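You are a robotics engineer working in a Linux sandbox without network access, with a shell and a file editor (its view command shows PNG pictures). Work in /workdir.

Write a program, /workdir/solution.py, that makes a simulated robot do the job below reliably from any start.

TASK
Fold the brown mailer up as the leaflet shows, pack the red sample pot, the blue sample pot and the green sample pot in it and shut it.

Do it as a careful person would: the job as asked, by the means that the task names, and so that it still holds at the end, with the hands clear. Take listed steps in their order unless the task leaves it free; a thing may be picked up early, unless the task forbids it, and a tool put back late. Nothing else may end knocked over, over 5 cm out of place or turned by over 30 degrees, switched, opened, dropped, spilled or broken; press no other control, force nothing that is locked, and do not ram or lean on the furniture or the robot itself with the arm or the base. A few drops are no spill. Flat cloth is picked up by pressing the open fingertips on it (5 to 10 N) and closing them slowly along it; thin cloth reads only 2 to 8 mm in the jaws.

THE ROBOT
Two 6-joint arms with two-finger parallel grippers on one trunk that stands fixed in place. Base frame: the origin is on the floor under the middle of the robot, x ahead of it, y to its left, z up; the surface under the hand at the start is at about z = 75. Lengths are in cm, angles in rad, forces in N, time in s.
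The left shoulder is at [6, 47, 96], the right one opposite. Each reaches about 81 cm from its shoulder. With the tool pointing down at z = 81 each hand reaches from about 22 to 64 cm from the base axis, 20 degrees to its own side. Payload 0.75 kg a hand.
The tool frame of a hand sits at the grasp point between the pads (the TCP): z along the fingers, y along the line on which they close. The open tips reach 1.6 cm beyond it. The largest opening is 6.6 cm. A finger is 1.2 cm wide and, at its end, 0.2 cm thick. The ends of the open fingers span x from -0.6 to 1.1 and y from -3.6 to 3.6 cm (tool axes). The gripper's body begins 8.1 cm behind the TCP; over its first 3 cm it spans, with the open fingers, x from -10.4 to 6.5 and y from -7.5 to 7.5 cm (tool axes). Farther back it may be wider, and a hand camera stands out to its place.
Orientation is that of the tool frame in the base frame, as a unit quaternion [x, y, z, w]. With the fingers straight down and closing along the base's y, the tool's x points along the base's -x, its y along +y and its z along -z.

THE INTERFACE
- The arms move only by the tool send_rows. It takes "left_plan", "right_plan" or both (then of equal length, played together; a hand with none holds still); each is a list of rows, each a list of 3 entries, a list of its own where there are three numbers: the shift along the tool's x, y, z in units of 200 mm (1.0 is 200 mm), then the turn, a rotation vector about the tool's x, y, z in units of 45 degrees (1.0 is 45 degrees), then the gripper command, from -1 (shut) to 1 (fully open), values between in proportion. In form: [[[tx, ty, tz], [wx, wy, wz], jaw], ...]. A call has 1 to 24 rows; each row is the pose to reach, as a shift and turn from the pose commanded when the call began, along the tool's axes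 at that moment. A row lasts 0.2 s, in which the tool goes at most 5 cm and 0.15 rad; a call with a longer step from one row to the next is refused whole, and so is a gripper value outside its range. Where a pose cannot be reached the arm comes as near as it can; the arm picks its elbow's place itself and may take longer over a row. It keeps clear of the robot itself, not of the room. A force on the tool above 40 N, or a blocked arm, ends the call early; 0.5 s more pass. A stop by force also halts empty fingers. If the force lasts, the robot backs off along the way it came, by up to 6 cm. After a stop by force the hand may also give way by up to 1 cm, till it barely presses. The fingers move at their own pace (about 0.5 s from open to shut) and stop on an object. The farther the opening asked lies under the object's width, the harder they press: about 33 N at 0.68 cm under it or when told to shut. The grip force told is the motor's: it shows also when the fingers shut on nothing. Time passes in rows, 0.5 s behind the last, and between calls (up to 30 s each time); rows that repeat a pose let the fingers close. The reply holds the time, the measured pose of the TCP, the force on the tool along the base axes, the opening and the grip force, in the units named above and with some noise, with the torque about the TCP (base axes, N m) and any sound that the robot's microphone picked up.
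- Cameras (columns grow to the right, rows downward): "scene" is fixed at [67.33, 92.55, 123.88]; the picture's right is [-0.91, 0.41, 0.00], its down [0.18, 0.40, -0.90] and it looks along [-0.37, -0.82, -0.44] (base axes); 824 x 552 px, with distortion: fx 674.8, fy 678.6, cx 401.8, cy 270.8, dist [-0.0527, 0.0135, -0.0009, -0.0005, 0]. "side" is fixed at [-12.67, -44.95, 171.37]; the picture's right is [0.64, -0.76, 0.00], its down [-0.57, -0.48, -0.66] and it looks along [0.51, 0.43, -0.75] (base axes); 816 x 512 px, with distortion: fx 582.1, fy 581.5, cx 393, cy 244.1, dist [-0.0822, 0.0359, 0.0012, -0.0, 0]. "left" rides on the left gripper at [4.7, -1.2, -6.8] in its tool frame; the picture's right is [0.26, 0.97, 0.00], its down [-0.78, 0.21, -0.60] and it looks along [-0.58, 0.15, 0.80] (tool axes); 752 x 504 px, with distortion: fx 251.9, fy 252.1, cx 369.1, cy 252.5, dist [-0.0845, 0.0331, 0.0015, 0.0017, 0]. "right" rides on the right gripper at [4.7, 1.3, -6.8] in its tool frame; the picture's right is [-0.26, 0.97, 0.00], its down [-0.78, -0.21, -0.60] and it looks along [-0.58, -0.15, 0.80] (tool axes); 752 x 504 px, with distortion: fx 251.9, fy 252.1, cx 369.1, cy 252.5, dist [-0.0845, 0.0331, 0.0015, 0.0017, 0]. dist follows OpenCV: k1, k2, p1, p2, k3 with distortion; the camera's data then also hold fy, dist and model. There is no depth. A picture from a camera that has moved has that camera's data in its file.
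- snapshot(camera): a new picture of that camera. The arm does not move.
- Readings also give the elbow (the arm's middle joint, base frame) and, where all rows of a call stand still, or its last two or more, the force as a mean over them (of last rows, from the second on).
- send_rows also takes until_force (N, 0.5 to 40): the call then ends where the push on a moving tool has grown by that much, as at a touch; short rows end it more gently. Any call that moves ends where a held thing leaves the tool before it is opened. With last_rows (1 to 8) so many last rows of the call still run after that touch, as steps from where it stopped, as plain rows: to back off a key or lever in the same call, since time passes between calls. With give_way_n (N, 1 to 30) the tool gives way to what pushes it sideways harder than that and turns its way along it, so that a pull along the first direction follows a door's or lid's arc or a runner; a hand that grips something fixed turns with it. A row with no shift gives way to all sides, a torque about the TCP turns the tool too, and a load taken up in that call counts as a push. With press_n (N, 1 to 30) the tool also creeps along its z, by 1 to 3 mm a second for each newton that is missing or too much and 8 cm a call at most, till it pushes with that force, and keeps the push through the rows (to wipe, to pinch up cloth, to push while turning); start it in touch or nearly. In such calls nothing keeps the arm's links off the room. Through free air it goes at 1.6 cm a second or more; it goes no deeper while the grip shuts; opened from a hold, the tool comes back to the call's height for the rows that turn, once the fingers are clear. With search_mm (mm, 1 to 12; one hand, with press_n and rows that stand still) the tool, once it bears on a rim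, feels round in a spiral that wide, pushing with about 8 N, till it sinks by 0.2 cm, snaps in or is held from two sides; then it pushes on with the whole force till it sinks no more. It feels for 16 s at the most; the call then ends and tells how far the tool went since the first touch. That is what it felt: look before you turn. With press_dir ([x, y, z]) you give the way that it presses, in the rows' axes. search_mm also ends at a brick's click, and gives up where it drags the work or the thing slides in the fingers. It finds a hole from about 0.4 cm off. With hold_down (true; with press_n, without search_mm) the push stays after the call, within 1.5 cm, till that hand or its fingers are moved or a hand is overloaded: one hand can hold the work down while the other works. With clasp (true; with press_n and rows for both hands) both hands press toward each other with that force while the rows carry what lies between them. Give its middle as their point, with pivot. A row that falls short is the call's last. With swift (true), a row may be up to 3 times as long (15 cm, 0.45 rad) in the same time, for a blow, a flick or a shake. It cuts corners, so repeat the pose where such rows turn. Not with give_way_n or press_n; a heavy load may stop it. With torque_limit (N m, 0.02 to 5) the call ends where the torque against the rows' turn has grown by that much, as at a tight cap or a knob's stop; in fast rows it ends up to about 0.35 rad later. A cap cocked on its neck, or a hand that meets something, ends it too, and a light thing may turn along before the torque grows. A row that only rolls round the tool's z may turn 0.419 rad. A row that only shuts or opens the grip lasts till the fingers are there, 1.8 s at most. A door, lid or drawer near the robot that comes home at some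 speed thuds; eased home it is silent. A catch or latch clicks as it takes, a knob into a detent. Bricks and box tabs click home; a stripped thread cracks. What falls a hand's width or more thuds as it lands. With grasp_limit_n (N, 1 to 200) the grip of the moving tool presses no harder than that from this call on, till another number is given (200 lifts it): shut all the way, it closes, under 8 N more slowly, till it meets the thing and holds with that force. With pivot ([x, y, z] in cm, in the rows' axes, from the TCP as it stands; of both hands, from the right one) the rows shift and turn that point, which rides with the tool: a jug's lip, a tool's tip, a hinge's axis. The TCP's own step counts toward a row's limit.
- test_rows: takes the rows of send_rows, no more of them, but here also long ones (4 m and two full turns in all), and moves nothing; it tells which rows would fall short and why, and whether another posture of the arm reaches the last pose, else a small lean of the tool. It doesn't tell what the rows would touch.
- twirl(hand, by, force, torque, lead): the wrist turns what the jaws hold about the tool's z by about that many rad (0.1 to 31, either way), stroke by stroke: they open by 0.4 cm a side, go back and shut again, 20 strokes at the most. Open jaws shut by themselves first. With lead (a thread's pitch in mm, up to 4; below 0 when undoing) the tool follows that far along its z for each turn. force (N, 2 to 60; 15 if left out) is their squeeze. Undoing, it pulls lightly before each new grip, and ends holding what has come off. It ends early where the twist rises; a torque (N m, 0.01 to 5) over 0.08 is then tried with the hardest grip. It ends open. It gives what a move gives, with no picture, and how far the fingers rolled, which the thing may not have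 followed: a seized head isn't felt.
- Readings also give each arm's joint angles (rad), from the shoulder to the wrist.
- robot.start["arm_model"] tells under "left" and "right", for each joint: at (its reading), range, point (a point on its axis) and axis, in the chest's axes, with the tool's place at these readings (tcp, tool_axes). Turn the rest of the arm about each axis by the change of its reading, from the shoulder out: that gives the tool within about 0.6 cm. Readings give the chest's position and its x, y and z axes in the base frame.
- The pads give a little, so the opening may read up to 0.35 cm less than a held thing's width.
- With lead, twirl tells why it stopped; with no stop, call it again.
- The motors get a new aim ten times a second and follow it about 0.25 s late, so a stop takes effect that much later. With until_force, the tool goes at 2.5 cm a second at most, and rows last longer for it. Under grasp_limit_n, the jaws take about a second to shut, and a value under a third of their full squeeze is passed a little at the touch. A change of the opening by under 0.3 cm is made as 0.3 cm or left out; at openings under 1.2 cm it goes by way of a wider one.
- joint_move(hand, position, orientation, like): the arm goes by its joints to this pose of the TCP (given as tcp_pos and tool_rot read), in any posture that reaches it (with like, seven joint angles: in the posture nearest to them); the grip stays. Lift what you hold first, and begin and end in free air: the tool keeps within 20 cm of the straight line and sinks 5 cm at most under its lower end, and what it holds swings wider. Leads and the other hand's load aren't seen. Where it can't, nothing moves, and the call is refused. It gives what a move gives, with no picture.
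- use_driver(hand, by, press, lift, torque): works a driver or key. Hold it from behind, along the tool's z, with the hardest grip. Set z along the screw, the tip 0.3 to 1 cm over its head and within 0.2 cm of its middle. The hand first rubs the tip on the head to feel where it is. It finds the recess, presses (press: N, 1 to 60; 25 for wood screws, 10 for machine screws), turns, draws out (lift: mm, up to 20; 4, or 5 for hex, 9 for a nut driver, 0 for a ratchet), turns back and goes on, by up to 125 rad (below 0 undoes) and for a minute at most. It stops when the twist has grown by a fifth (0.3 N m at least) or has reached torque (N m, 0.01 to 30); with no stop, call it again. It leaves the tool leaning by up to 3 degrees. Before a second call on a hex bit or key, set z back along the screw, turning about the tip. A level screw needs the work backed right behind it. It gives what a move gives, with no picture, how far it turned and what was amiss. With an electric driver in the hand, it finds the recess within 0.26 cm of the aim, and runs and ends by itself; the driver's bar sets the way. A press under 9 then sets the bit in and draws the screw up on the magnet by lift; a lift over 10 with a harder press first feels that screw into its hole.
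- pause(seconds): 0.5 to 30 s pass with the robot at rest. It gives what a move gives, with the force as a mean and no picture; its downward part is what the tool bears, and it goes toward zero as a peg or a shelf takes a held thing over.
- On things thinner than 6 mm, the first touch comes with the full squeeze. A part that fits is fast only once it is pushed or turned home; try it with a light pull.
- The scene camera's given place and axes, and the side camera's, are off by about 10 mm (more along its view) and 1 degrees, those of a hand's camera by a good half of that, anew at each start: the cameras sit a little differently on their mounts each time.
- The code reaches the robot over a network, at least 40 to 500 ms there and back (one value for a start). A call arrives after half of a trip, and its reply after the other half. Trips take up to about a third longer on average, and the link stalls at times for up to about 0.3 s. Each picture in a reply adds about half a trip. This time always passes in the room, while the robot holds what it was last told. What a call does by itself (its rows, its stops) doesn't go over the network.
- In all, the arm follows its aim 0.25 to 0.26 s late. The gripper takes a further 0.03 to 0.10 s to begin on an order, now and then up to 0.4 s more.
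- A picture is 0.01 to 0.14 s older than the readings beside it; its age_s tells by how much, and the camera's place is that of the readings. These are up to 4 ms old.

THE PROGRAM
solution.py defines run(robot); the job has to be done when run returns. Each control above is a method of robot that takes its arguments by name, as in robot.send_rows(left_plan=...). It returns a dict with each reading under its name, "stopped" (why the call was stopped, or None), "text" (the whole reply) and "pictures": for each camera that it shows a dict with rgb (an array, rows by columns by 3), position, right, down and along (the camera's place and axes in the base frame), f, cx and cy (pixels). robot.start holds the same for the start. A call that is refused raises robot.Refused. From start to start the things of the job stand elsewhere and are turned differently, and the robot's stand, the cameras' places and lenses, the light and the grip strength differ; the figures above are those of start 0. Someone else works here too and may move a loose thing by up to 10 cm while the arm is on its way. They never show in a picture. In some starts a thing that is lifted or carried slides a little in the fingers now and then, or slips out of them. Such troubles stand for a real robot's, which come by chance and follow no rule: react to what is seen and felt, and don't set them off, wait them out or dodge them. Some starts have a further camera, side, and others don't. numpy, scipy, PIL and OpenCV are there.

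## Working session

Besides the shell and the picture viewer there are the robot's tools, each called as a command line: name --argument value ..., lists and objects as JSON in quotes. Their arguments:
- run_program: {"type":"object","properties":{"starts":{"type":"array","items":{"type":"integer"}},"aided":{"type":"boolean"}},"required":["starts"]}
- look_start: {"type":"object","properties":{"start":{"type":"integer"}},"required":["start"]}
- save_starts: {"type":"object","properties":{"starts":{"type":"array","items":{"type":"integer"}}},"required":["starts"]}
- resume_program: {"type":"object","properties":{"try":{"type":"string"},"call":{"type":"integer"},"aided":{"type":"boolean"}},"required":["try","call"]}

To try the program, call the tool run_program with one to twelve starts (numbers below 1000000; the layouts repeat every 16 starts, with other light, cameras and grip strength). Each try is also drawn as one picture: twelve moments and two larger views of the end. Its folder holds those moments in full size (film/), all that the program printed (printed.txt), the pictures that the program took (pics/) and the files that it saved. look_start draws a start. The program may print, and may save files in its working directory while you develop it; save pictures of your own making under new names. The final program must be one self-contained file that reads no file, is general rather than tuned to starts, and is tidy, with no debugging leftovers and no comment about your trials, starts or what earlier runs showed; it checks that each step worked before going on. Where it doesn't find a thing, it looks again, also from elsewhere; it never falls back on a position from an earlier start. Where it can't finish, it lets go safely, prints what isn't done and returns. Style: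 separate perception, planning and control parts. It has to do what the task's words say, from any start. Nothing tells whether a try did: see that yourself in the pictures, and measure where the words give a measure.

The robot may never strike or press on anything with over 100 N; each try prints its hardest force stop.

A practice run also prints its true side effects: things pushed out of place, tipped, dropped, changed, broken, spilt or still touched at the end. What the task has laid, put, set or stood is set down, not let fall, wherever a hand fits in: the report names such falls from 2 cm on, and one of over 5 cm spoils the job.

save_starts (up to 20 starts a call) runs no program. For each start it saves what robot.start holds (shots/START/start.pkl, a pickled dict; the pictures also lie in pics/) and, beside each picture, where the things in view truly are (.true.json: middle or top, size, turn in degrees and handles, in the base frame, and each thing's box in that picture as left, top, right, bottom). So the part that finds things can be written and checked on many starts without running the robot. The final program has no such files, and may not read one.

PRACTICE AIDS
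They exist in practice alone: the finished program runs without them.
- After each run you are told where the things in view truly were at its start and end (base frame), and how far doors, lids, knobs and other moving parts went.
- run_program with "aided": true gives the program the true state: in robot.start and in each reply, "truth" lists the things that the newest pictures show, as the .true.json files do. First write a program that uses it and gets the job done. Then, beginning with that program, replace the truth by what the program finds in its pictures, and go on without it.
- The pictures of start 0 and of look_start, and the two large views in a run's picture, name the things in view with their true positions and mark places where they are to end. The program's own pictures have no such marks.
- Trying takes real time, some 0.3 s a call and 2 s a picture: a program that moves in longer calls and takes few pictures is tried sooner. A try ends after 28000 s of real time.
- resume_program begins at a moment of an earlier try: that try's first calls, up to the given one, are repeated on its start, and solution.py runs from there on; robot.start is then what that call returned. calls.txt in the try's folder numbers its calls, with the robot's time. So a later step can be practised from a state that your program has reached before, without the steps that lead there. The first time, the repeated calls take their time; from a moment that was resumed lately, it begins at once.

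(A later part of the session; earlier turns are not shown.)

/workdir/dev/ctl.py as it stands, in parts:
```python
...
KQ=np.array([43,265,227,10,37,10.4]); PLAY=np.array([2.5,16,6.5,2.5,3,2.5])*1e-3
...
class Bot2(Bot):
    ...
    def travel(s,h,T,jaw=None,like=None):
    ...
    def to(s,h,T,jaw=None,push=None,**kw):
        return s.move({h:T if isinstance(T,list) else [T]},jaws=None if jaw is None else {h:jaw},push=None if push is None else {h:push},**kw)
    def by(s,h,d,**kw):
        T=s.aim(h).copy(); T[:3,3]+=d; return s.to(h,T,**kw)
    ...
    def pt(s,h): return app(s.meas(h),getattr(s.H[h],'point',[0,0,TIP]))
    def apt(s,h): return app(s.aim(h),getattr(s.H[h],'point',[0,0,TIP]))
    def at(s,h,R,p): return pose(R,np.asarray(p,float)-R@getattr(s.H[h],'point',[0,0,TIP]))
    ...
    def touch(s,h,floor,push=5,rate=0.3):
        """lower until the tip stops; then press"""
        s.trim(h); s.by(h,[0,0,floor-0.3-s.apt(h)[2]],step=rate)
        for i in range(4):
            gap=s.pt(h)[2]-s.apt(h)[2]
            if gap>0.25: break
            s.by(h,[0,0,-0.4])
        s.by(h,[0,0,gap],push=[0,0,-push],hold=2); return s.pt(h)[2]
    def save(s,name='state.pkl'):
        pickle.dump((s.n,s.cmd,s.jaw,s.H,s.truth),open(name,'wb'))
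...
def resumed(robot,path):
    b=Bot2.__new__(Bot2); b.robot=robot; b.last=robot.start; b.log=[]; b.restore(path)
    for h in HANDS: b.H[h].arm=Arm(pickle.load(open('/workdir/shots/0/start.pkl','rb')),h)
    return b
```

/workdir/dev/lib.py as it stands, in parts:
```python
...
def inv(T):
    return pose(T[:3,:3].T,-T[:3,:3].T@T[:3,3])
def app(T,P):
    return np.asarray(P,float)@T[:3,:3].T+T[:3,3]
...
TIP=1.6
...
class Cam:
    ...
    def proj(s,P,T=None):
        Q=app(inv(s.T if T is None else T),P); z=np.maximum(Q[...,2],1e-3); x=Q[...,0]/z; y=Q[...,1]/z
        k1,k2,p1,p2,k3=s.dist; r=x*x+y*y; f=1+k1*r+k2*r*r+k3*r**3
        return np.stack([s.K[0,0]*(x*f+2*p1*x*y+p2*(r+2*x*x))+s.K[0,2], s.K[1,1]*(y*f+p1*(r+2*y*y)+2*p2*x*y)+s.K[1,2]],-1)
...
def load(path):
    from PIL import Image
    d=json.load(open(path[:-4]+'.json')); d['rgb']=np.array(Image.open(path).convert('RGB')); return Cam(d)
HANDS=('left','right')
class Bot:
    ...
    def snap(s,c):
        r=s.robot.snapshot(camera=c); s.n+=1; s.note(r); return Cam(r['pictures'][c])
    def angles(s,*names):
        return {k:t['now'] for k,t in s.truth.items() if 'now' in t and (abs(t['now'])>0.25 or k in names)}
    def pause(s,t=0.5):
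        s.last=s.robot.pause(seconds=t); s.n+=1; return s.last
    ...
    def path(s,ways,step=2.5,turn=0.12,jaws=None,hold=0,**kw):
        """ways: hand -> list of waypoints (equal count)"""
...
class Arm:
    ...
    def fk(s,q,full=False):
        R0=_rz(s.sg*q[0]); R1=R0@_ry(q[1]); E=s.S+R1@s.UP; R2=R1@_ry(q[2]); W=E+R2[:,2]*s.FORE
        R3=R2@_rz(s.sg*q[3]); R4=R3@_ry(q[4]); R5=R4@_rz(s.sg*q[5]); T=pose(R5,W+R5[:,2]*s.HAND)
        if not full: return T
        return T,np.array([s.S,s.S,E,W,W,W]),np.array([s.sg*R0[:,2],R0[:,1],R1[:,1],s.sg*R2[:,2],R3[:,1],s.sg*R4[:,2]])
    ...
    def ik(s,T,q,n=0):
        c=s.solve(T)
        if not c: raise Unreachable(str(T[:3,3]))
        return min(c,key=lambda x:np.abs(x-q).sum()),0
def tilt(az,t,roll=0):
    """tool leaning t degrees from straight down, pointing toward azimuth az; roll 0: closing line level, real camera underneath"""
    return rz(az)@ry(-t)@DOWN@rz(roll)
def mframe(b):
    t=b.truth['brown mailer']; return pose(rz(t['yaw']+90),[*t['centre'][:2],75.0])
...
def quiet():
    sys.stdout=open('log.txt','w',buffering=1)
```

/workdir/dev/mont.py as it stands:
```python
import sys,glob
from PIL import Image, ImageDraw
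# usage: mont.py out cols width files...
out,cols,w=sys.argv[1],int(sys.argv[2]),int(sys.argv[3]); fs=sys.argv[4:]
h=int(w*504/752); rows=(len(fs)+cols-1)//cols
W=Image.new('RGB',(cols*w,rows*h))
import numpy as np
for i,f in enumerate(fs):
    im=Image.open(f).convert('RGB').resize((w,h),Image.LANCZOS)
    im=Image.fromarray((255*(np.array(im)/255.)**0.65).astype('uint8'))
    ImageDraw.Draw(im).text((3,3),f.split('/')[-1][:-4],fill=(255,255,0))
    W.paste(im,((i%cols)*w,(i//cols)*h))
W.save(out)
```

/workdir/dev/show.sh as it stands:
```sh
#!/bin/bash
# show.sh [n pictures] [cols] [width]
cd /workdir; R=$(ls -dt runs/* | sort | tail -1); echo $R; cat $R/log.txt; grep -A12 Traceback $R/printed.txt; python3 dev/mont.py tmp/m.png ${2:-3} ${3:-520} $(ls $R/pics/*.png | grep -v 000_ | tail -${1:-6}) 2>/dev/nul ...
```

View /workdir/tmp/m.png

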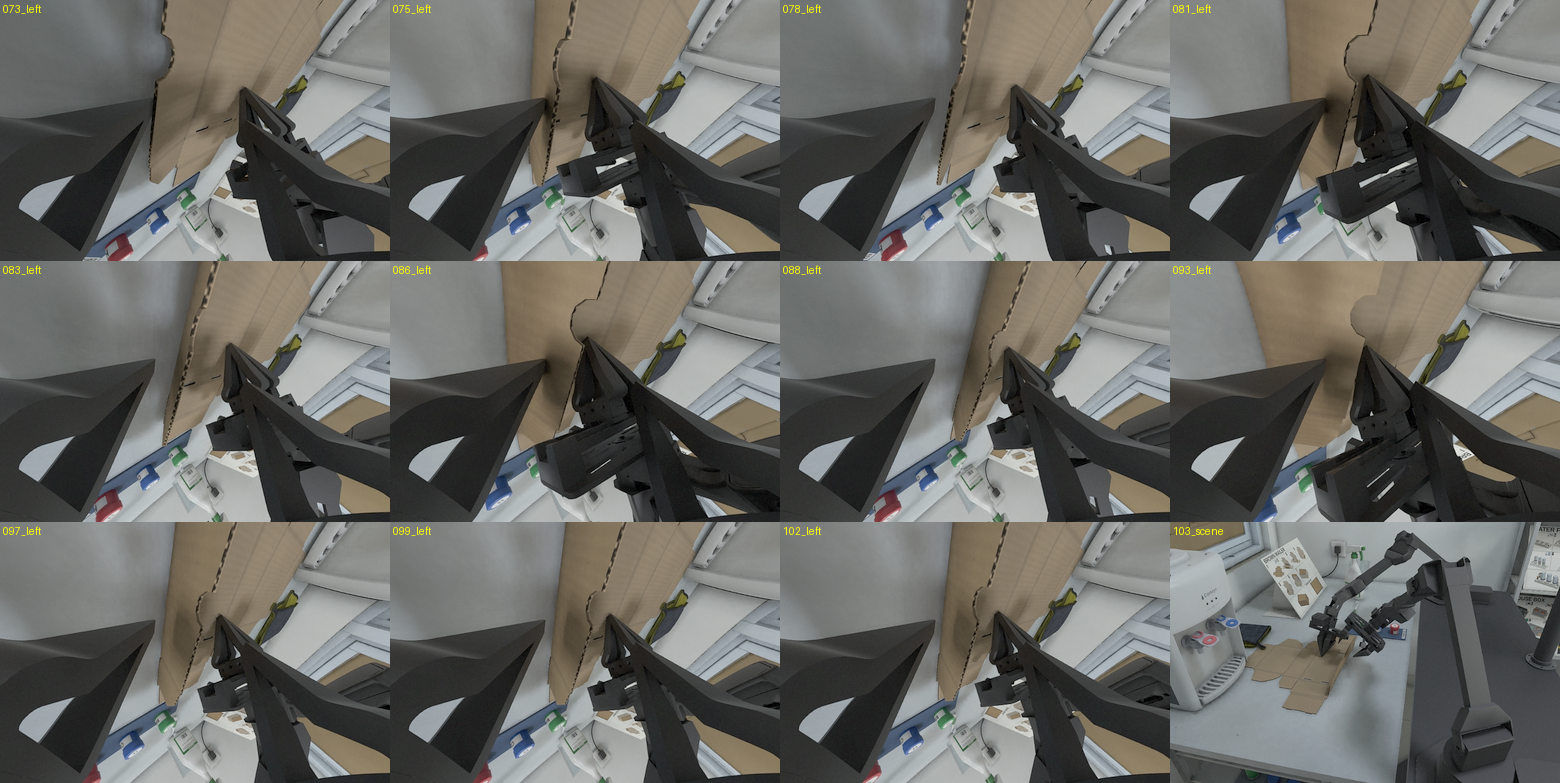

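```bash
cd /workdir
cat > tmp/rect.py <<'E'
import sys; sys.path.insert(0,'dev')
from lib import *
import os
S=4.0; X0,X1,Y0,Y1=5,85,-40,75
xs=np.arange(X1,X0,-1/S); ys=np.arange(Y1,Y0,-1/S)
G=np.stack([*np.meshgrid(xs,ys,indexing='ij'),np.full((len(xs),len(ys)),75.)],-1)
tiles=[]
for s in map(int,sys.argv[2:]):
    cam=sys.argv[1]
    f=f'shots/{s}/pics/000_{cam}.png'
    if not os.path.exists(f): f=f'shots/{s}/pics/000_scene.png'
    c=load(f); p=c.proj(G).astype('float32')
    im=cv2.remap(c.rgb,p[...,0],p[...,1],cv2.INTER_LINEAR); im=(255*(im/255.)**0.7).astype('uint8')
    for g in range(10,90,10): y=int((X1-g)*S); cv2.line(im,(0,y),(im.shape[1],y),(255,255,0) if g==50 else (90,90,0),1)
    for g in range(-40,80,10): x=int((Y1-g)*S); cv2.line(im,(x,0),(x,im.shape[0]),(255,255,0) if g==0 else (90,90,0),1)
    cv2.putText(im,str(s),(5,15),0,0.6,(255,0,0),2); tiles.append(im)
while len(tiles)%3: tiles.append(tiles[0]*0)
cv2.imwrite('tmp/m.png',np.vstack([np.hstack(tiles[i:i+3]) for i in range(0,len(tiles),3)])[...,::-1])
E
python3 tmp/rect.py side 0 2 3 4 6 7 8 10 11 12 13 15; ls shots/*/pics/000_side.png
```

```text
shots/0/pics/000_side.png
shots/1/pics/000_side.png
shots/10/pics/000_side.png
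shots/11/pics/000_side.png
shots/12/pics/000_side.png
shots/13/pics/000_side.png
shots/14/pics/000_side.png
shots/15/pics/000_side.png
shots/2/pics/000_side.png
shots/3/pics/000_side.png
shots/4/pics/000_side.png
shots/5/pics/000_side.png
shots/6/pics/000_side.png
shots/7/pics/000_side.png
shots/8/pics/000_side.png
shots/9/pics/000_side.png
```

View /workdir/tmp/m.png

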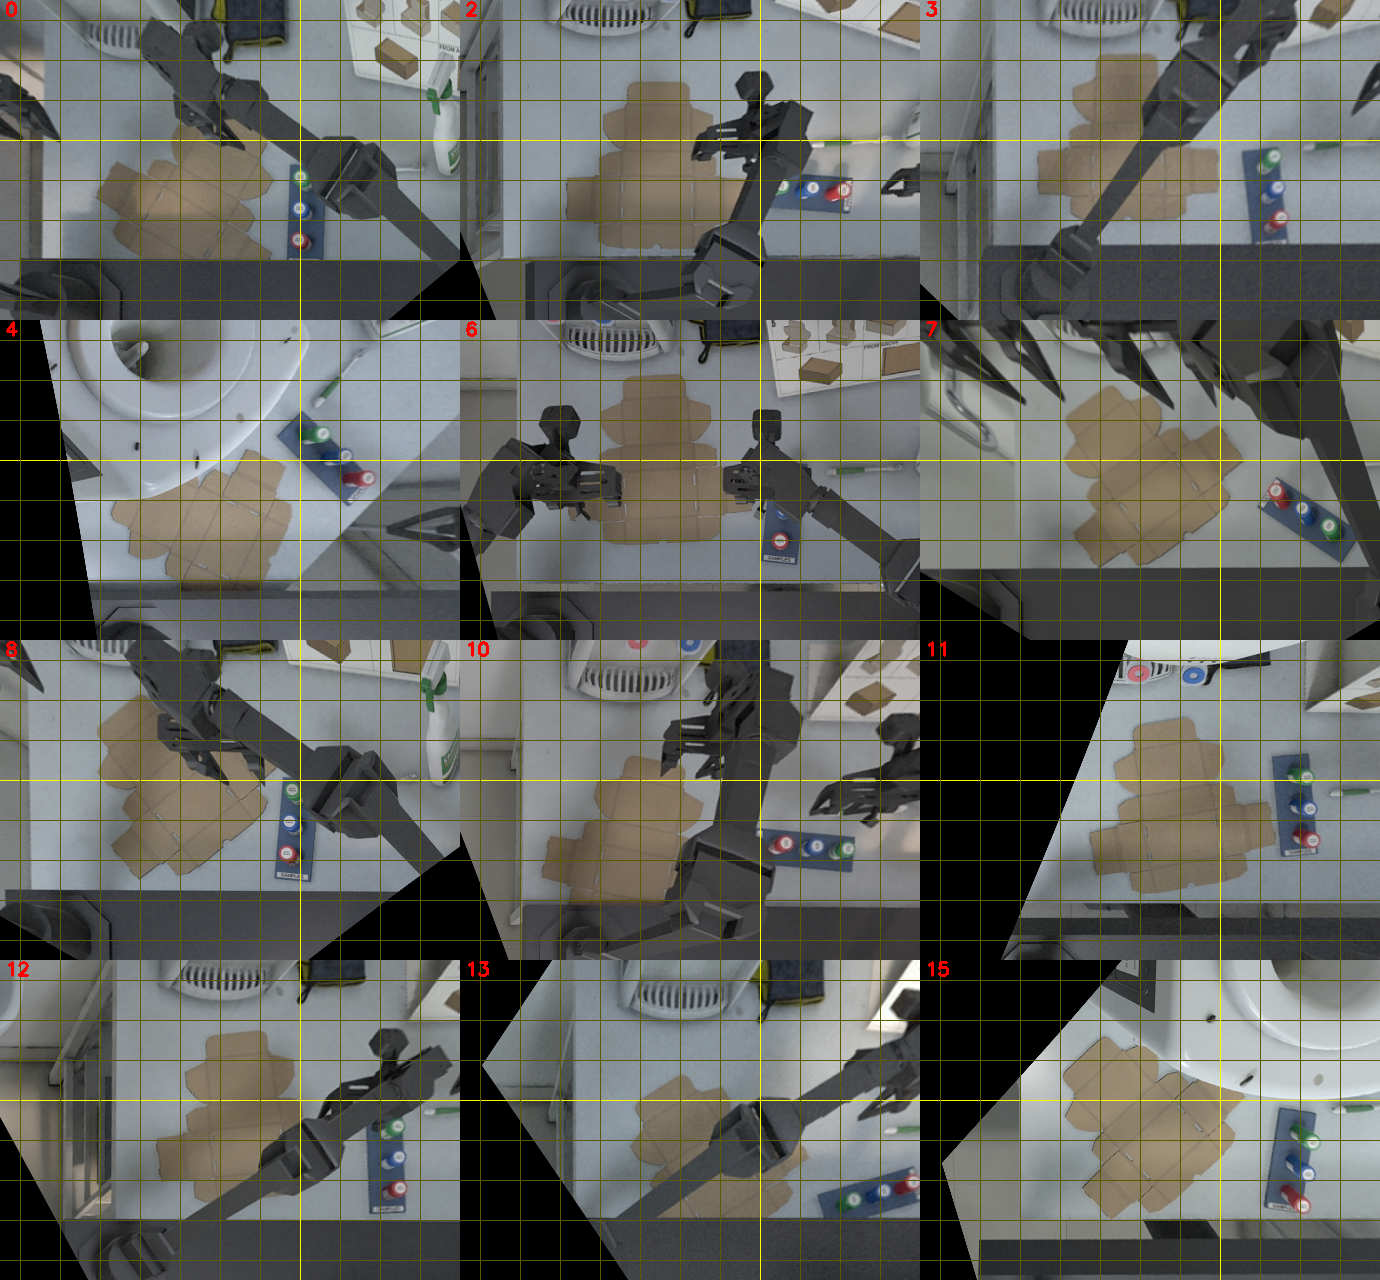

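```bash
cd /workdir && cat >> dev/ctl.py <<'E'

Z=np.array([0,0,1.])
def felt(s,h):
    H=s.H[h]; qm=np.array(s.last[h+'_joint angles'])[Arm.J]; qc=H.arm.ik(s.cmd[h],qm)[0]
    F,P,A=H.arm.fk(qm,True); J=np.cross(A,app(F,getattr(H,'point',[0,0,TIP]))-P)/100
    tau=KQ*(qc-qm-PLAY*H.dir-H.bias); w=1/(KQ*PLAY*0.7+0.04)
    return np.linalg.lstsq(J*w[:,None],tau*w,rcond=None)[0]
Bot2.felt=felt
def say(s,tag,*hands):
    for h in hands or HANDS:
        M=getattr(s,'M',np.eye(4)); R=M[:3,:3].T
        print(f"[{s.n}] {tag} {h[0]} t={s.last['time_s']:.0f} pt",app(inv(M),s.pt(h)),'err',R@(s.apt(h)-s.pt(h)),'felt',(R@s.felt(h)).round(1),'w',s.last[h+'_grip_width'])
Bot2.say=say
def balls(w):
    B=[]
    for sg in (1,-1):
        for d in (0.4,1.2,2.2,3.4,4.8,6.3,7.8):
            t=0.1+min(d,6.8)*0.17; xw=0.6+min(d,6.8)*0.35
            for x in ((0,) if d<1 else (-(xw-t),xw-t) if d<3 else (-(xw-t),0,xw-t)): B.append([x,sg*(w/2+t),TIP-d,max(t,0.35)])
    for y in np.linspace(-6,6,7):
        for x in (-1.6,1.6): B.append([x,y,-9.6,1.7])
    B+=[[4.6,y,z,2.1] for y in(-1.2,1.2) for z in (-8.2,-10)]+[[-8,y,z,2.5] for y in(-1,1) for z in(-12.8,-14.5)]+[[-4.5,0,-13,2]]+[[0,0,z,3.6] for z in(-13,-16.5,-20)]
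    return np.array(B)
def spheres(H,T,w):
    B=balls(w); q=H.arm.ik(T,H.q)[0]; _,P,_=H.arm.fk(q,True)
    A=np.array([[*(P[3]+(P[2]-P[3])*t),3.2] for t in np.linspace(0.12,1,8)])
    return np.vstack([np.c_[app(T,B[:,:3]),B[:,3]],A])
def clear(s,h,Ts,w=None,tag=''):
    o='left' if h=='right' else 'right'; w=(s.jaw[h]+1)*3.3 if w is None else w
    O=spheres(s.H[o],s.H[o].aim,(s.jaw[o]+1)*3.3); out=[]
    for T in Ts:
        S=spheres(s.H[h],T,w); big=S[S[:,3]>1]
        out.append([(np.linalg.norm(S[:,None,:3]-O[None,:,:3],axis=2)-S[:,None,3]-O[None,:,3]).min(),(big[:,2]-big[:,3]-75).min(),(np.hypot(np.maximum(S[:,0]-18,0),np.maximum(S[:,2]-83.3,0))-S[:,3]).min()])
    m=np.min(out,0); print('  clear',tag,'other/table/platform',m); return m
Bot2.clear=clear
def ori(b,az,t,roll=0): return b.M[:3,:3]@tilt(az,t,roll)
def P(b,*p): return app(b.M,p)
def low_finger(b,h,R,w=6.6):
    b.H[h].point=np.array([0,-np.sign(R[2,1])*w/2,TIP])
def hold(b,h,uv,az,t,N,z=0.3,jaw=1,roll=0,far=True):
    R=ori(b,az,t,roll); b.H[h].point=np.array([0.6*(1 if roll==0 else -1)*(t>5),0,TIP])
    b.clear(h,[b.at(h,R,P(b,*uv,z))],(jaw+1)*3.3,'hold')
    if far: b.travel(h,b.at(h,R,P(b,*uv,z+5)),jaw=jaw)
    b.to(h,b.at(h,R,P(b,*uv,z+1.2)),jaw=jaw,push=[0,0,0]); b.touch(h,75+z,N); b.say('hold',h)
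def rep(b,tag,*cams):
    for c in cams or ['scene']: b.snap(c)
    t=b.truth['brown mailer']; a={k.replace('left ','L').replace('right ','R').replace(' wall',''):v for k,v in b.angles().items() if abs(v)>1.4}
    print(f'[{b.n}] {tag}: mailer',t['centre'],t['yaw']+90,t['tilt'],a); b.M=mframe(b)
E
cat > solution.py <<'E'
import sys; sys.path.insert(0,'/workdir/dev')
from ctl import *
def run(robot):
    quiet(); b=Bot2(robot); b.M=mframe(b); h='left'
    b.by('left',[0,0,3]); b.by('right',[0,0,3])
    hold(b,'right',(1,-17),90,38,20); rep(b,'held')
    b.pause(); b.save('held.pkl'); V=b.M[:3,1]
    R=ori(b,-90,10,-90); low_finger(b,h,R); print(R)
    b.travel(h,b.at(h,R,P(b,8.5,15,4)),jaw=1)
    b.to(h,b.at(h,R,P(b,8.5,15,1.0))); b.touch(h,75,0.5); b.say('touch',h); rep(b,'touch',h)
    for i in range(5):
        b.by(h,-V*0.4,step=0.2); b.say('in',h)
    rep(b,'in',h); b.say('holder','right')
    p0=b.apt(h); C=p0-V*5.3
    for a in (10,20,30,40,50):
        D=V*np.cos(np.radians(a))+Z*np.sin(np.radians(a))
        b.to(h,b.at(h,R,C+D*5.3),step=0.3,push=-D*1.0); b.say(str(a),h); rep(b,str(a),h)
    b.by(h,V*4,push=[0,0,0],step=0.8); rep(b,'released',h,'scene')
    b.pause(); b.save()
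E
```

```text
(no output)
```

run_program --starts '[3]' --aided true

```text
start 3: the program ran to its end; ended at 45 s after 35 calls; force stops 0; side effects: mailer right inner is still touched; picture: runs/017_start3/film.png
truly, at the start (base frame, cm): brown mailer middle [41.7, 22.1, 75.1], turned -90.0 degrees; red sample pot middle [27.2, -13.0, 77.2], turned -84.0 degrees; brown mailer inside top [42.1, 22.1, 75.3], turned -90.0 degrees; blue sample pot middle [34.6, -12.2, 77.2], turned -84.0 degrees; green sample pot middle [42.1, -11.4, 77.2], turned -84.0 degrees; sample board middle [34.6, -12.2, 75.2], turned -84.0 degrees; brown mailer front wall middle [32.7, 22.1, 75.1], turned to 0.0 degrees (shut 90.0, open 0.0); brown mailer left front ear middle [32.7, 33.7, 75.1], turned to -0.0 degrees (shut 90.0, open 0.0); brown mailer right inner wall middle [41.7, 2.7, 75.1], turned to 0.0 degrees (shut 90.0, open 0.0); brown mailer right front ear middle [32.8, 10.4, 75.1], turned to -0.0 degrees (shut 90.0, open 0.0); brown mailer left outer wall middle [41.6, 34.6, 75.1], turned to -0.0 degrees (shut 90.0, open 0.0); brown mailer right outer wall middle [41.7, 9.6, 75.1], turned to -0.0 degrees (shut 90.0, open 0.0); brown mailer right wall top middle [41.7, 6.1, 75.1], turned to 0.0 degrees (shut 90.0, open 0.0); brown mailer back wall middle [50.7, 22.1, 75.1], turned to -0.0 degrees (shut 90.0, open 0.0); brown mailer left wall top middle [41.6, 38.1, 75.1], turned to 0.0 degrees (shut 90.0, open 0.0); old toothbrush middle [48.0, -31.0, 75.8], turned -86.0 degrees
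truly, at the end (base frame, cm): brown mailer middle [41.5, 21.2, 75.2], turned -90.0 degrees; red sample pot middle [27.2, -13.0, 77.2], turned -84.0 degrees; brown mailer inside top [41.9, 21.2, 75.3], turned -90.0 degrees; blue sample pot middle [34.6, -12.2, 77.2], turned -84.0 degrees; green sample pot middle [42.1, -11.4, 77.2], turned -84.0 degrees; brown mailer right wall top middle [41.5, 5.2, 75.1], turned to -1.2 degrees (shut 90.0, open 0.0); brown mailer right inner wall middle [41.5, 1.8, 75.1], turned to 1.3 degrees (shut 90.0, open 0.0); brown mailer left back ear middle [50.4, 32.6, 76.3], turned to 25.6 degrees (shut 90.0, open 0.0); brown mailer right outer wall middle [41.5, 8.7, 75.2], turned to -0.0 degrees (shut 90.0, open 0.0); brown mailer right back ear middle [50.4, 9.6, 75.2], turned to 0.0 degrees (shut 90.0, open 0.0); brown mailer left outer wall middle [41.4, 33.7, 75.2], turned to 0.0 degrees (shut 90.0, open 0.0); brown mailer left wall top middle [41.4, 37.2, 75.2], turned to -0.0 degrees (shut 90.0, open 0.0); brown mailer left lid wing middle [59.5, 31.8, 75.2], turned to 0.0 degrees (shut 90.0, open 0.0); brown mailer right front ear middle [32.6, 9.5, 75.2], turned to -0.0 degrees (shut 90.0, open 0.0); brown mailer left inner wall middle [41.4, 40.6, 75.2], turned to -0.0 degrees (shut 90.0, open 0.0); brown mailer back wall middle [50.5, 21.2, 75.2], turned to -0.0 degrees (shut 90.0, open 0.0)
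truly, parts that move: brown mailer front wall turns from 90 (shut) to 0 (open) degrees: 0 at the start, 0 to 0 on the way, 0 at the end; brown mailer left front ear turns from 90 (shut) to 0 (open) degrees: -0 at the start, -0 to -0 on the way, -0 at the end; brown mailer right inner wall turns from 90 (shut) to 0 (open) degrees: 0 at the start, 0 to 1.3 on the way, 1.3 at the end; brown mailer right front ear turns from 90 (shut) to 0 (open) degrees: -0 at the start, -0 to -0 on the way, -0 at the end; brown mailer left outer wall turns from 90 (shut) to 0 (open) degrees: -0 at the start, -0 to -0 on the way, 0 at the end; brown mailer right outer wall turns from 90 (shut) to 0 (open) degrees: -0 at the start, -0 to -0 on the way, -0 at the end; brown mailer right wall top turns from 90 (shut) to 0 (open) degrees: 0 at the start, -1.2 to 0 on the way, -1.2 at the end; brown mailer back wall turns from 90 (shut) to 0 (open) degrees: -0 at the start, -0 to -0 on the way, -0 at the end
```

```bash
cd /workdir && dev/show.sh 6 3 480
```

```text
runs/017_start3
  clear hold other/table/platform [19.72  3.46 17.  ]
  travel right [ 0.82  0.87  1.15  0.69  0.72 -1.19]
[7] hold r t=13 pt [  1.11 -17.53  -0.21] err [-0.11  0.53  0.14] felt [-0.4 -1.3 -8.4] w 6.6
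[8] held: mailer [41.4, 21.6, 75.2] 1.0 0 {}
[[-1.   -0.02  0.  ]
 [-0.02  0.98 -0.17]
 [-0.   -0.17 -0.98]]
  travel left [0.22 0.54 1.67 0.22 0.9  0.11]
[14] touch l t=23 pt [ 8.33 15.02 -0.07] err [ 0.17 -0.02 -0.02] felt [ 0.4 -0.1  0.3] w 6.6
[15] touch: mailer [41.3, 21.4, 75.2] 1.0 0 {}
[16] in l t=25 pt [ 8.55 14.65  0.07] err [ 0.06  0.15 -0.16] felt [0.1 0.3 0.7] w 6.6
[17] in l t=26 pt [ 8.53 14.5  -0.06] err [ 0.07 -0.11 -0.04] felt [ 0.2 -0.1  0.6] w 6.6
[18] in l t=28 pt [ 8.56 14.42 -0.08] err [ 0.04 -0.42 -0.01] felt [ 0.2 -0.7  0.7] w 6.6
[19] in l t=29 pt [ 8.61 14.37 -0.07] err [-0.01 -0.77 -0.03] felt [ 0.7 -1.2  0.2] w 6.6
[20] in l t=31 pt [ 8.69 14.34 -0.06] err [-0.08 -1.14 -0.04] felt [ 0.6 -1.8  0.6] w 6.6
[21] in: mailer [41.3, 21.4, 75.2] 1.0 0 {}
[21] holder r t=31 pt [  1.12 -17.12  -0.22] err [-0.    0.79  0.15] felt [-0.2 -0.9 -8. ] w 6.6
[22] 10 l t=33 pt [ 8.73 14.24  0.23] err [-0.12 -1.12  0.6 ] felt [-0.5 -2.4  1.3] w 6.6
[23] 10: mailer [41.4, 21.3, 75.2] 0.0 0 {'Lback ear': 3.3}
[24] 20 l t=35 pt [ 8.46 14.26  1.32] err [-0.18 -1.13  0.4 ] felt [-1.2 -2.2  3.1] w 6.6
[25] 20: mailer [41.4, 21.2, 75.2] 0.0 0 {'Lback ear': 14.8}
[26] 30 l t=37 pt [ 8.52 13.97  2.34] err [-0.24 -1.13  0.21] felt [-1.1 -2.1  1.6] w 6.6
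[27] 30: mailer [41.5, 21.2, 75.2] 0.0 0 {'Lback ear': 27.5}
[28] 40 l t=39 pt [ 8.48 13.22  3.47] err [-0.29 -0.91 -0.15] felt [-0.5 -1.8 -1.6] w 6.6
[29] 40: mailer [41.5, 21.2, 75.2] 0.0 0 {'Lback ear': 40.7}
[30] 50 l t=41 pt [ 8.51 12.08  4.51] err [-0.31 -0.43 -0.55] felt [ 0.3 -1.4 -4.2] w 6.6
[31] 50: mailer [41.5, 21.2, 75.2] 0.0 0 {'Lback ear': 56.7}
[34] released: mailer [41.5, 21.2, 75.2] 0.0 0 {'Lback ear': 25.6}
```

View /workdir/tmp/m.png

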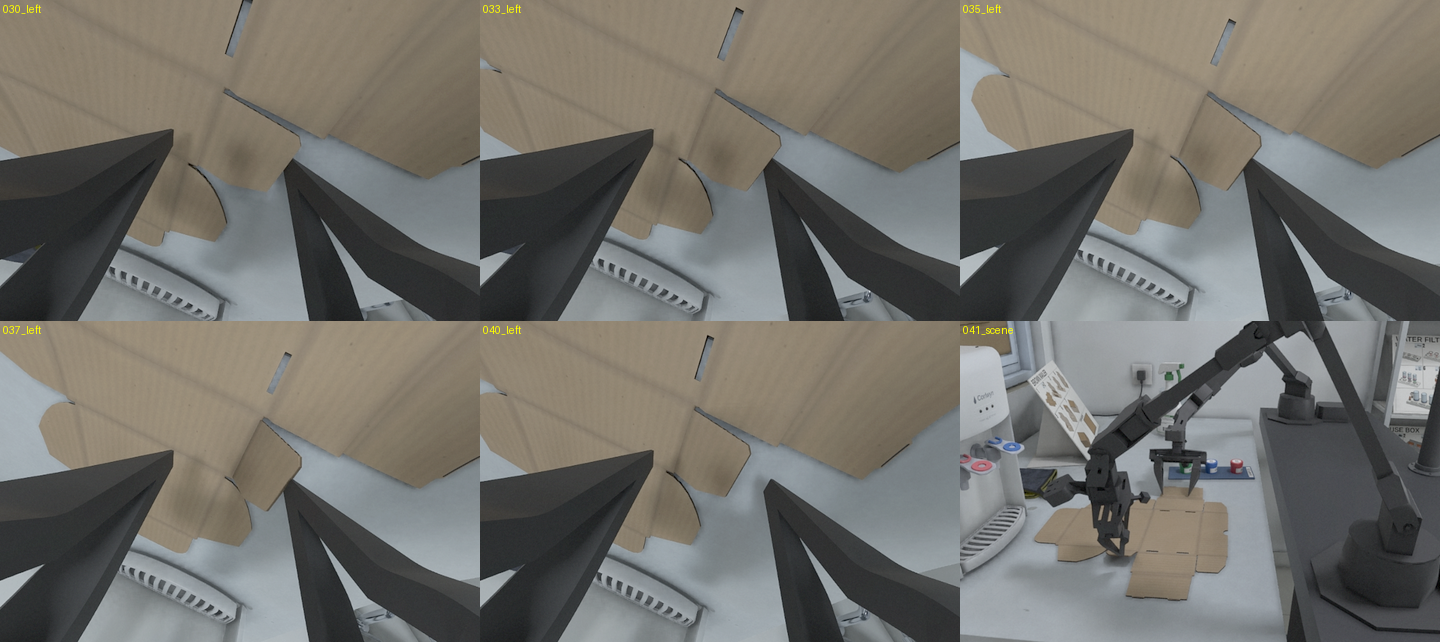

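```bash
cd /workdir
tail -1 runs/017_start3/calls.txt; cat > solution.py <<'E'
import sys; sys.path.insert(0,'/workdir/dev')
from ctl import *
def run(robot):
    quiet(); b=resumed(robot,'/workdir/runs/017_start3/state.pkl'); b.M=mframe(b); h='left'
    R=ori(b,-90,55,-90)
    b.to(h,[b.at(h,R,P(b,9.5,16,3)),b.at(h,R,P(b,9.5,14.5,1.0))]); b.touch(h,75,0.0); b.by(h,Z*0.4); b.say('touch',h)
    for v,z in [(11.5,0.3),(10,0.3),(9.2,0.8),(8,1.4),(6.5,1.8)]:
        b.to(h,b.at(h,R,P(b,9.7,v,z)),step=0.4); b.say('in',h)
        if v<11: rep(b,f'{v}',h)
    W=lambda a,r,v: P(b,5.9+r*np.cos(np.radians(a)),v,r*np.sin(np.radians(a)))
    b.to(h,[b.at(h,R,W(a,4.5,6.5)) for a in range(25,65,5)],step=0.6); b.say('up',h); rep(b,'up',h,'scene')
    b.to(h,[b.at(h,R,W(a,4.5,6.5)) for a in range(60,10,-5)],step=0.6); b.say('down',h); rep(b,'down',h,'scene')
    b.pause(); b.save()
E
```

```text
35 45.2 s pause
```

resume_program --try "017_start3" --call 35 --aided true

```text
start 3: the program ran to its end; ended at 73 s after 22 calls; force stops 0; side effects: mailer back is still touched; mailer right inner is still touched; picture: runs/018_start3/film.png
truly, at the start (base frame, cm): brown mailer middle [41.7, 22.1, 75.1], turned -90.0 degrees; red sample pot middle [27.2, -13.0, 77.2], turned -84.0 degrees; brown mailer inside top [42.1, 22.1, 75.3], turned -90.0 degrees; blue sample pot middle [34.6, -12.2, 77.2], turned -84.0 degrees; green sample pot middle [42.1, -11.4, 77.2], turned -84.0 degrees; sample board middle [34.6, -12.2, 75.2], turned -84.0 degrees; brown mailer front wall middle [32.7, 22.1, 75.1], turned to 0.0 degrees (shut 90.0, open 0.0); brown mailer left front ear middle [32.7, 33.7, 75.1], turned to -0.0 degrees (shut 90.0, open 0.0);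 brown mailer right inner wall middle [41.7, 2.7, 75.1], turned to 0.0 degrees (shut 90.0, open 0.0); brown mailer right front ear middle [32.8, 10.4, 75.1], turned to -0.0 degrees (shut 90.0, open 0.0); brown mailer left outer wall middle [41.6, 34.6, 75.1], turned to -0.0 degrees (shut 90.0, open 0.0); brown mailer right outer wall middle [41.7, 9.6, 75.1], turned to -0.0 degrees (shut 90.0, open 0.0); brown mailer right wall top middle [41.7, 6.1, 75.1], turned to 0.0 degrees (shut 90.0, open 0.0); brown mailer back wall middle [50.7, 22.1, 75.1], turned to -0.0 degrees (shut 90.0, open 0.0); brown mailer left wall top middle [41.6, 38.1, 75.1], turned to 0.0 degrees (shut 90.0, open 0.0); old toothbrush middle [48.0, -31.0, 75.8], turned -86.0 degrees
truly, at the end (base frame, cm): brown mailer middle [41.6, 21.0, 77.1], turned -90.0 degrees; red sample pot middle [27.2, -13.0, 77.2], turned -84.0 degrees; brown mailer inside top [42.0, 21.0, 77.2], turned -90.0 degrees; blue sample pot middle [34.6, -12.2, 77.2], turned -84.0 degrees; green sample pot middle [42.1, -11.4, 77.2], turned -84.0 degrees; brown mailer right wall top middle [41.5, 5.1, 75.2], turned to 2.7 degrees (shut 90.0, open 0.0); brown mailer right inner wall middle [41.5, 1.7, 75.1], turned to 2.9 degrees (shut 90.0, open 0.0); brown mailer left back ear middle [50.5, 32.0, 79.8], turned to 26.0 degrees (shut 90.0, open 0.0); brown mailer right outer wall middle [41.5, 8.6, 75.5], turned to 2.5 degrees (shut 90.0, open 0.0); brown mailer left lid wing middle [59.6, 31.3, 78.5], turned to 0.0 degrees (shut 90.0, open 0.0); brown mailer back wall middle [50.6, 20.9, 77.1], turned to 0.1 degrees (shut 90.0, open 0.0); brown mailer right back ear middle [50.4, 9.4, 75.5], turned to 1.0 degrees (shut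 90.0, open 0.0); brown mailer lid middle [59.5, 20.9, 77.0], turned to -0.4 degrees (shut 90.0, open 0.0); brown mailer right front ear middle [32.6, 9.5, 75.5], turned to 1.0 degrees (shut 90.0, open 0.0); brown mailer left outer wall middle [41.6, 33.4, 78.7], turned to -0.8 degrees (shut 90.0, open 0.0); brown mailer left wall top middle [41.6, 36.8, 79.2], turned to -0.0 degrees (shut 90.0, open 0.0)
truly, parts that move: brown mailer front wall turns from 90 (shut) to 0 (open) degrees: 0 at the start, 0 to 0 on the way, 0 at the end; brown mailer left front ear turns from 90 (shut) to 0 (open) degrees: -0 at the start, -0 to -0 on the way, -0 at the end; brown mailer right inner wall turns from 90 (shut) to 0 (open) degrees: 0 at the start, 0 to 5.3 on the way, 2.9 at the end; brown mailer right front ear turns from 90 (shut) to 0 (open) degrees: -0 at the start, -0 to 1 on the way, 1 at the end; brown mailer left outer wall turns from 90 (shut) to 0 (open) degrees: -0 at the start, -0.8 to -0 on the way, -0.8 at the end; brown mailer right outer wall turns from 90 (shut) to 0 (open) degrees: -0 at the start, -0 to 3.4 on the way, 2.5 at the end; brown mailer right wall top turns from 90 (shut) to 0 (open) degrees: 0 at the start, -1.2 to 5 on the way, 2.7 at the end; brown mailer back wall turns from 90 (shut) to 0 (open) degrees: -0 at the start, -0 to 0.1 on the way, 0.1 at the end
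```

```bash
cd /workdir && dev/show.sh 6 3 480
```

```text
runs/018_start3
[41] touch l t=55 pt [ 9.35 14.35 -0.75] err [0.15 0.15 0.36] felt [-0.7  0.5  1. ] w 6.6
[42] in l t=57 pt [ 9.49 11.56 -0.15] err [ 0.21 -0.06  0.45] felt [-0.5  0.1  0.9] w 6.6
[43] in l t=59 pt [ 9.58 10.18 -0.09] err [ 0.12 -0.18  0.39] felt [-0.5 -0.1  0.3] w 6.6
[44] 10: mailer [41.4, 21.1, 75.2] 0.0 0 {'Lback ear': 30.7}
[45] in l t=61 pt [9.63 9.46 0.4 ] err [ 0.07 -0.26  0.4 ] felt [-0.7 -0.2  0.7] w 6.6
[46] 9.2: mailer [41.4, 21.1, 75.7] 0.0 2 {'Rinner': 1.5, 'Lback ear': 30.9}
[47] in l t=63 pt [9.62 8.22 0.96] err [ 0.08 -0.22  0.44] felt [-0.5 -0.1  0.7] w 6.6
[48] 8: mailer [41.4, 21.1, 76.5] 0.0 5 {'Rinner': 2.2, 'Rwall top': 2.0, 'Lback ear': 26.7}
[49] in l t=65 pt [9.48 6.73 1.29] err [ 0.22 -0.23  0.51] felt [-0.  -0.3 -0.1] w 6.6
[50] 6.5: mailer [41.4, 21.0, 77.1] 0.0 8 {'Rinner': 3.1, 'Router': 2.1, 'Rwall top': 2.9, 'Lback ear': 26.1}
[51] up l t=68 pt [8.19 6.61 3.59] err [-0.04 -0.11  0.31] felt [ 0.  -0.3 -0.4] w 6.6
[53] up: mailer [41.4, 20.8, 78.5] 0.0 13 {'Rinner': 5.3, 'Router': 3.4, 'Rwall top': 5.0, 'Lback ear': 26.1}
[54] down l t=71 pt [10.41  6.79  1.2 ] err [-0.16 -0.29 -0.03] felt [ 0.1 -0.7 -0.7] w 6.6
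[56] down: mailer [41.6, 21.0, 77.1] 0.0 8 {'Rinner': 2.9, 'Router': 2.5, 'Rwall top': 2.7, 'Lback ear': 26.0}
```

View /workdir/tmp/m.png

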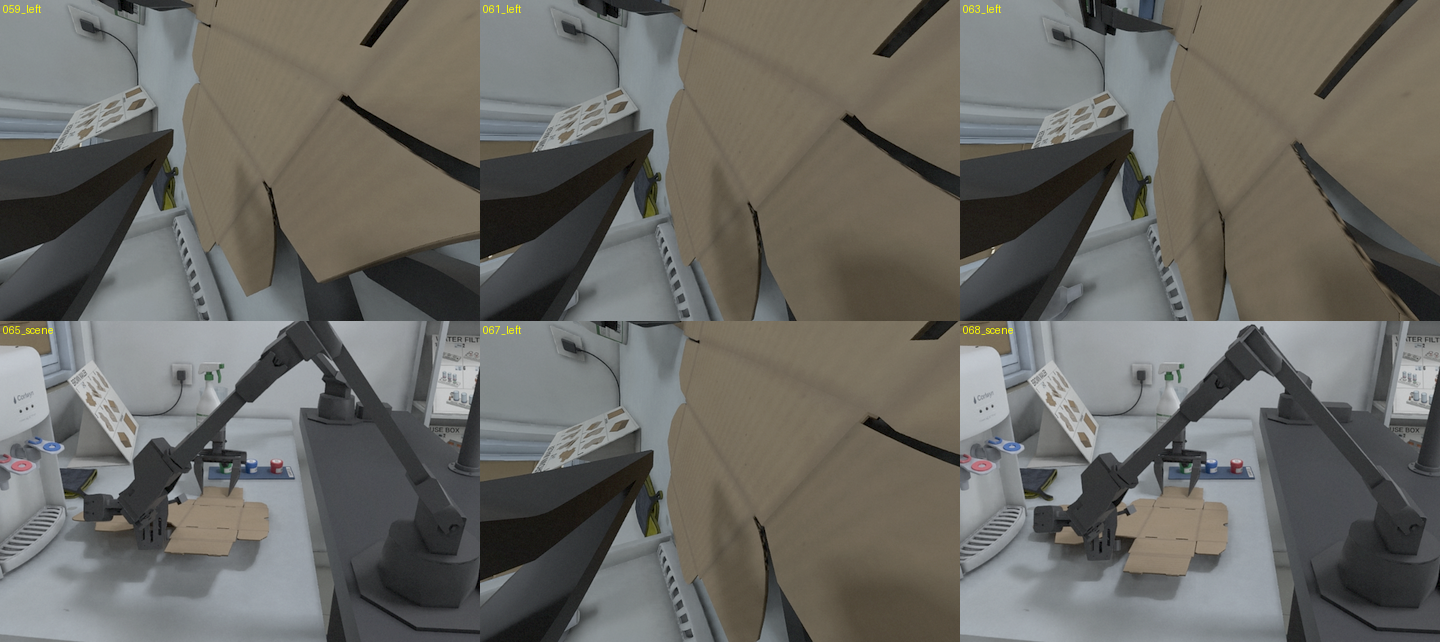

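```bash
cd /workdir
tail -1 runs/018_start3/calls.txt; cat > solution.py <<'E'
import sys; sys.path.insert(0,'/workdir/dev')
from ctl import *
def run(robot):
    quiet(); b=resumed(robot,'/workdir/runs/018_start3/state.pkl'); b.M=mframe(b); h='left'
    R=ori(b,-90,55,-90)
    b.to(h,b.at(h,R,P(b,10.2,7,0.4))); b.by('right',Z*3,push=[0,0,0]); rep(b,'free')
    hold(b,'right',(-1,-6.5),90,42,20,far=False,z=0.5); rep(b,'held')
    W=lambda a,r,v: P(b,5.9+r*np.cos(np.radians(a)),v,r*np.sin(np.radians(a)))
    for a0 in (10,30):
        b.to(h,[b.at(h,R,W(a,4.5,6.5)) for a in range(a0,a0+21,5)],step=0.6); b.say('up',h); rep(b,'up',h)
    b.to(h,[b.at(h,R,W(a,4.5,6.5)) for a in range(50,10,-5)],step=0.6); b.say('down',h); rep(b,'down',h)
    b.to(h,b.at(h,R,P(b,10.5,17,2)))
    R=ori(b,-90,45,-90); b.H[h].point=np.array([0,0,TIP])
    b.to(h,b.at(h,R,P(b,11,17,2)),jaw=-1,hold=3); b.to(h,b.at(h,R,P(b,11,14,0.6))); b.to(h,b.at(h,R,P(b,10.7,7,0.6)),step=0.8); b.say('under',h); rep(b,'under',h)
    for a0 in (10,40,70,100):
        L=[b.at(h,R,W(a,5,7)) for a in range(a0,a0+31,5)]; b.clear(h,L)
        b.to(h,L,step=0.6); b.say('up',h); rep(b,'up','scene')
    b.to(h,[b.at(h,R,W(a,5,7)) for a in range(130,40,-5)],step=0.8); b.say('down',h); rep(b,'down',h,'scene')
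    b.pause(); b.save()
E
```

```text
57 73.0 s pause
```

resume_program --try "018_start3" --call 57 --aided true

```text
start 3: the program crashed; ended at 76 s after 3 calls; force stops 0; side effects: mailer back is still touched; mailer left back ear is still touched; picture: runs/019_start3/film.png
truly, at the start (base frame, cm): brown mailer middle [41.7, 22.1, 75.1], turned -90.0 degrees; red sample pot middle [27.2, -13.0, 77.2], turned -84.0 degrees; brown mailer inside top [42.1, 22.1, 75.3], turned -90.0 degrees; blue sample pot middle [34.6, -12.2, 77.2], turned -84.0 degrees; green sample pot middle [42.1, -11.4, 77.2], turned -84.0 degrees; sample board middle [34.6, -12.2, 75.2], turned -84.0 degrees; brown mailer front wall middle [32.7, 22.1, 75.1], turned to 0.0 degrees (shut 90.0, open 0.0); brown mailer left front ear middle [32.7, 33.7, 75.1], turned to -0.0 degrees (shut 90.0, open 0.0); brown mailer right inner wall middle [41.7, 2.7, 75.1], turned to 0.0 degrees (shut 90.0, open 0.0); brown mailer right front ear middle [32.8, 10.4, 75.1], turned to -0.0 degrees (shut 90.0, open 0.0); brown mailer left outer wall middle [41.6, 34.6, 75.1], turned to -0.0 degrees (shut 90.0, open 0.0); brown mailer right outer wall middle [41.7, 9.6, 75.1], turned to -0.0 degrees (shut 90.0, open 0.0); brown mailer right wall top middle [41.7, 6.1, 75.1], turned to 0.0 degrees (shut 90.0, open 0.0); brown mailer back wall middle [50.7, 22.1, 75.1], turned to -0.0 degrees (shut 90.0, open 0.0); brown mailer left wall top middle [41.6, 38.1, 75.1], turned to 0.0 degrees (shut 90.0, open 0.0); old toothbrush middle [48.0, -31.0, 75.8], turned -86.0 degrees
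truly, at the end (base frame, cm): brown mailer middle [41.6, 21.0, 76.4], turned -90.0 degrees; red sample pot middle [27.2, -13.0, 77.2], turned -84.0 degrees; brown mailer inside top [42.0, 21.0, 76.6], turned -90.0 degrees; blue sample pot middle [34.6, -12.2, 77.2], turned -84.0 degrees; green sample pot middle [42.1, -11.4, 77.2], turned -84.0 degrees; brown mailer right wall top middle [41.5, 5.1, 75.2], turned to 1.7 degrees (shut 90.0, open 0.0); brown mailer left back ear middle [50.5, 32.1, 78.7], turned to 26.0 degrees (shut 90.0, open 0.0); brown mailer right inner wall middle [41.4, 1.6, 75.1], turned to 1.8 degrees (shut 90.0, open 0.0); brown mailer right outer wall middle [41.5, 8.6, 75.4], turned to 1.8 degrees (shut 90.0, open 0.0); brown mailer left lid wing middle [59.6, 31.4, 77.4], turned to 0.0 degrees (shut 90.0, open 0.0); brown mailer back wall middle [50.6, 21.0, 76.5], turned to 0.1 degrees (shut 90.0, open 0.0); brown mailer right back ear middle [50.4, 9.4, 75.4], turned to 1.0 degrees (shut 90.0, open 0.0); brown mailer lid middle [59.5, 20.9, 76.4], turned to -0.4 degrees (shut 90.0, open 0.0); brown mailer right front ear middle [32.6, 9.5, 75.4], turned to 1.0 degrees (shut 90.0, open 0.0); brown mailer left outer wall middle [41.6, 33.5, 77.6], turned to -0.8 degrees (shut 90.0, open 0.0); brown mailer left wall top middle [41.7, 36.9, 77.9], turned to -0.0 degrees (shut 90.0, open 0.0)
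truly, parts that move: brown mailer front wall turns from 90 (shut) to 0 (open) degrees: 0 at the start, 0 to 0 on the way, 0 at the end; brown mailer left front ear turns from 90 (shut) to 0 (open) degrees: -0 at the start, -0 to -0 on the way, -0 at the end; brown mailer right inner wall turns from 90 (shut) to 0 (open) degrees: 0 at the start, 0 to 5.3 on the way, 1.8 at the end; brown mailer right front ear turns from 90 (shut) to 0 (open) degrees: -0 at the start, -0 to 1 on the way, 1 at the end; brown mailer left outer wall turns from 90 (shut) to 0 (open) degrees: -0 at the start, -0.8 to -0 on the way, -0.8 at the end; brown mailer right outer wall turns from 90 (shut) to 0 (open) degrees: -0 at the start, -0 to 3.4 on the way, 1.8 at the end; brown mailer right wall top turns from 90 (shut) to 0 (open) degrees: 0 at the start, -1.2 to 5 on the way, 1.7 at the end; brown mailer back wall turns from 90 (shut) to 0 (open) degrees: -0 at the start, -0 to 0.1 on the way, 0.1 at the end
Traceback (most recent call last):
  File "solution.py", line 7, in run
    hold(b,'right',(-1,-6.5),90,42,20,far=False,z=0.5); rep(b,'held')
    ~~~~^^^^^^^^^^^^^^^^^^^^^^^^^^^^^^^^^^^^^^^^^^^^^^
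  File "/workdir/dev/ctl.py", line 121, in hold
    b.clear(h,[b.at(h,R,P(b,*uv,z))],(jaw+1)*3.3,'hold')
    ~~~~~~~^^^^^^^^^^^^^^^^^^^^^^^^^^^^^^^^^^^^^^^^^^^^^
  File "/workdir/dev/ctl.py", line 111, in clear
    S=spheres(s.H[h],T,w); big=S[S[:,3]>1]
  File "/workdir/dev/ctl.py", line 104, in spheres
    B=balls(w); q=H.arm.ik(T,H.q)[0]; _,P,_=H.arm.fk(q,True)
                  ~~~~~~~~^^^^^^^
  File "/workdir/dev/lib.py", line 147, in ik
    if not c: raise Unreachable(str(T[:3,3]))
              ^^^^^^^^^^^^^^^^^^^^^^^^^^^^^^^
lib.Unreachable: [40.6  13.88 77.09]
```

```bash
cd /workdir && dev/show.sh 6 3 480
```

```text
runs/019_start3
[60] free: mailer [41.6, 21.0, 76.4] 0.0 5 {'Rinner': 1.9, 'Router': 1.8, 'Rwall top': 1.7, 'Lback ear': 26.0}
Traceback (most recent call last):
  File "solution.py", line 7, in run
    hold(b,'right',(-1,-6.5),90,42,20,far=False,z=0.5); rep(b,'held')
    ~~~~^^^^^^^^^^^^^^^^^^^^^^^^^^^^^^^^^^^^^^^^^^^^^^
  File "/workdir/dev/ctl.py", line 121, in hold
    b.clear(h,[b.at(h,R,P(b,*uv,z))],(jaw+1)*3.3,'hold')
    ~~~~~~~^^^^^^^^^^^^^^^^^^^^^^^^^^^^^^^^^^^^^^^^^^^^^
  File "/workdir/dev/ctl.py", line 111, in clear
    S=spheres(s.H[h],T,w); big=S[S[:,3]>1]
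```

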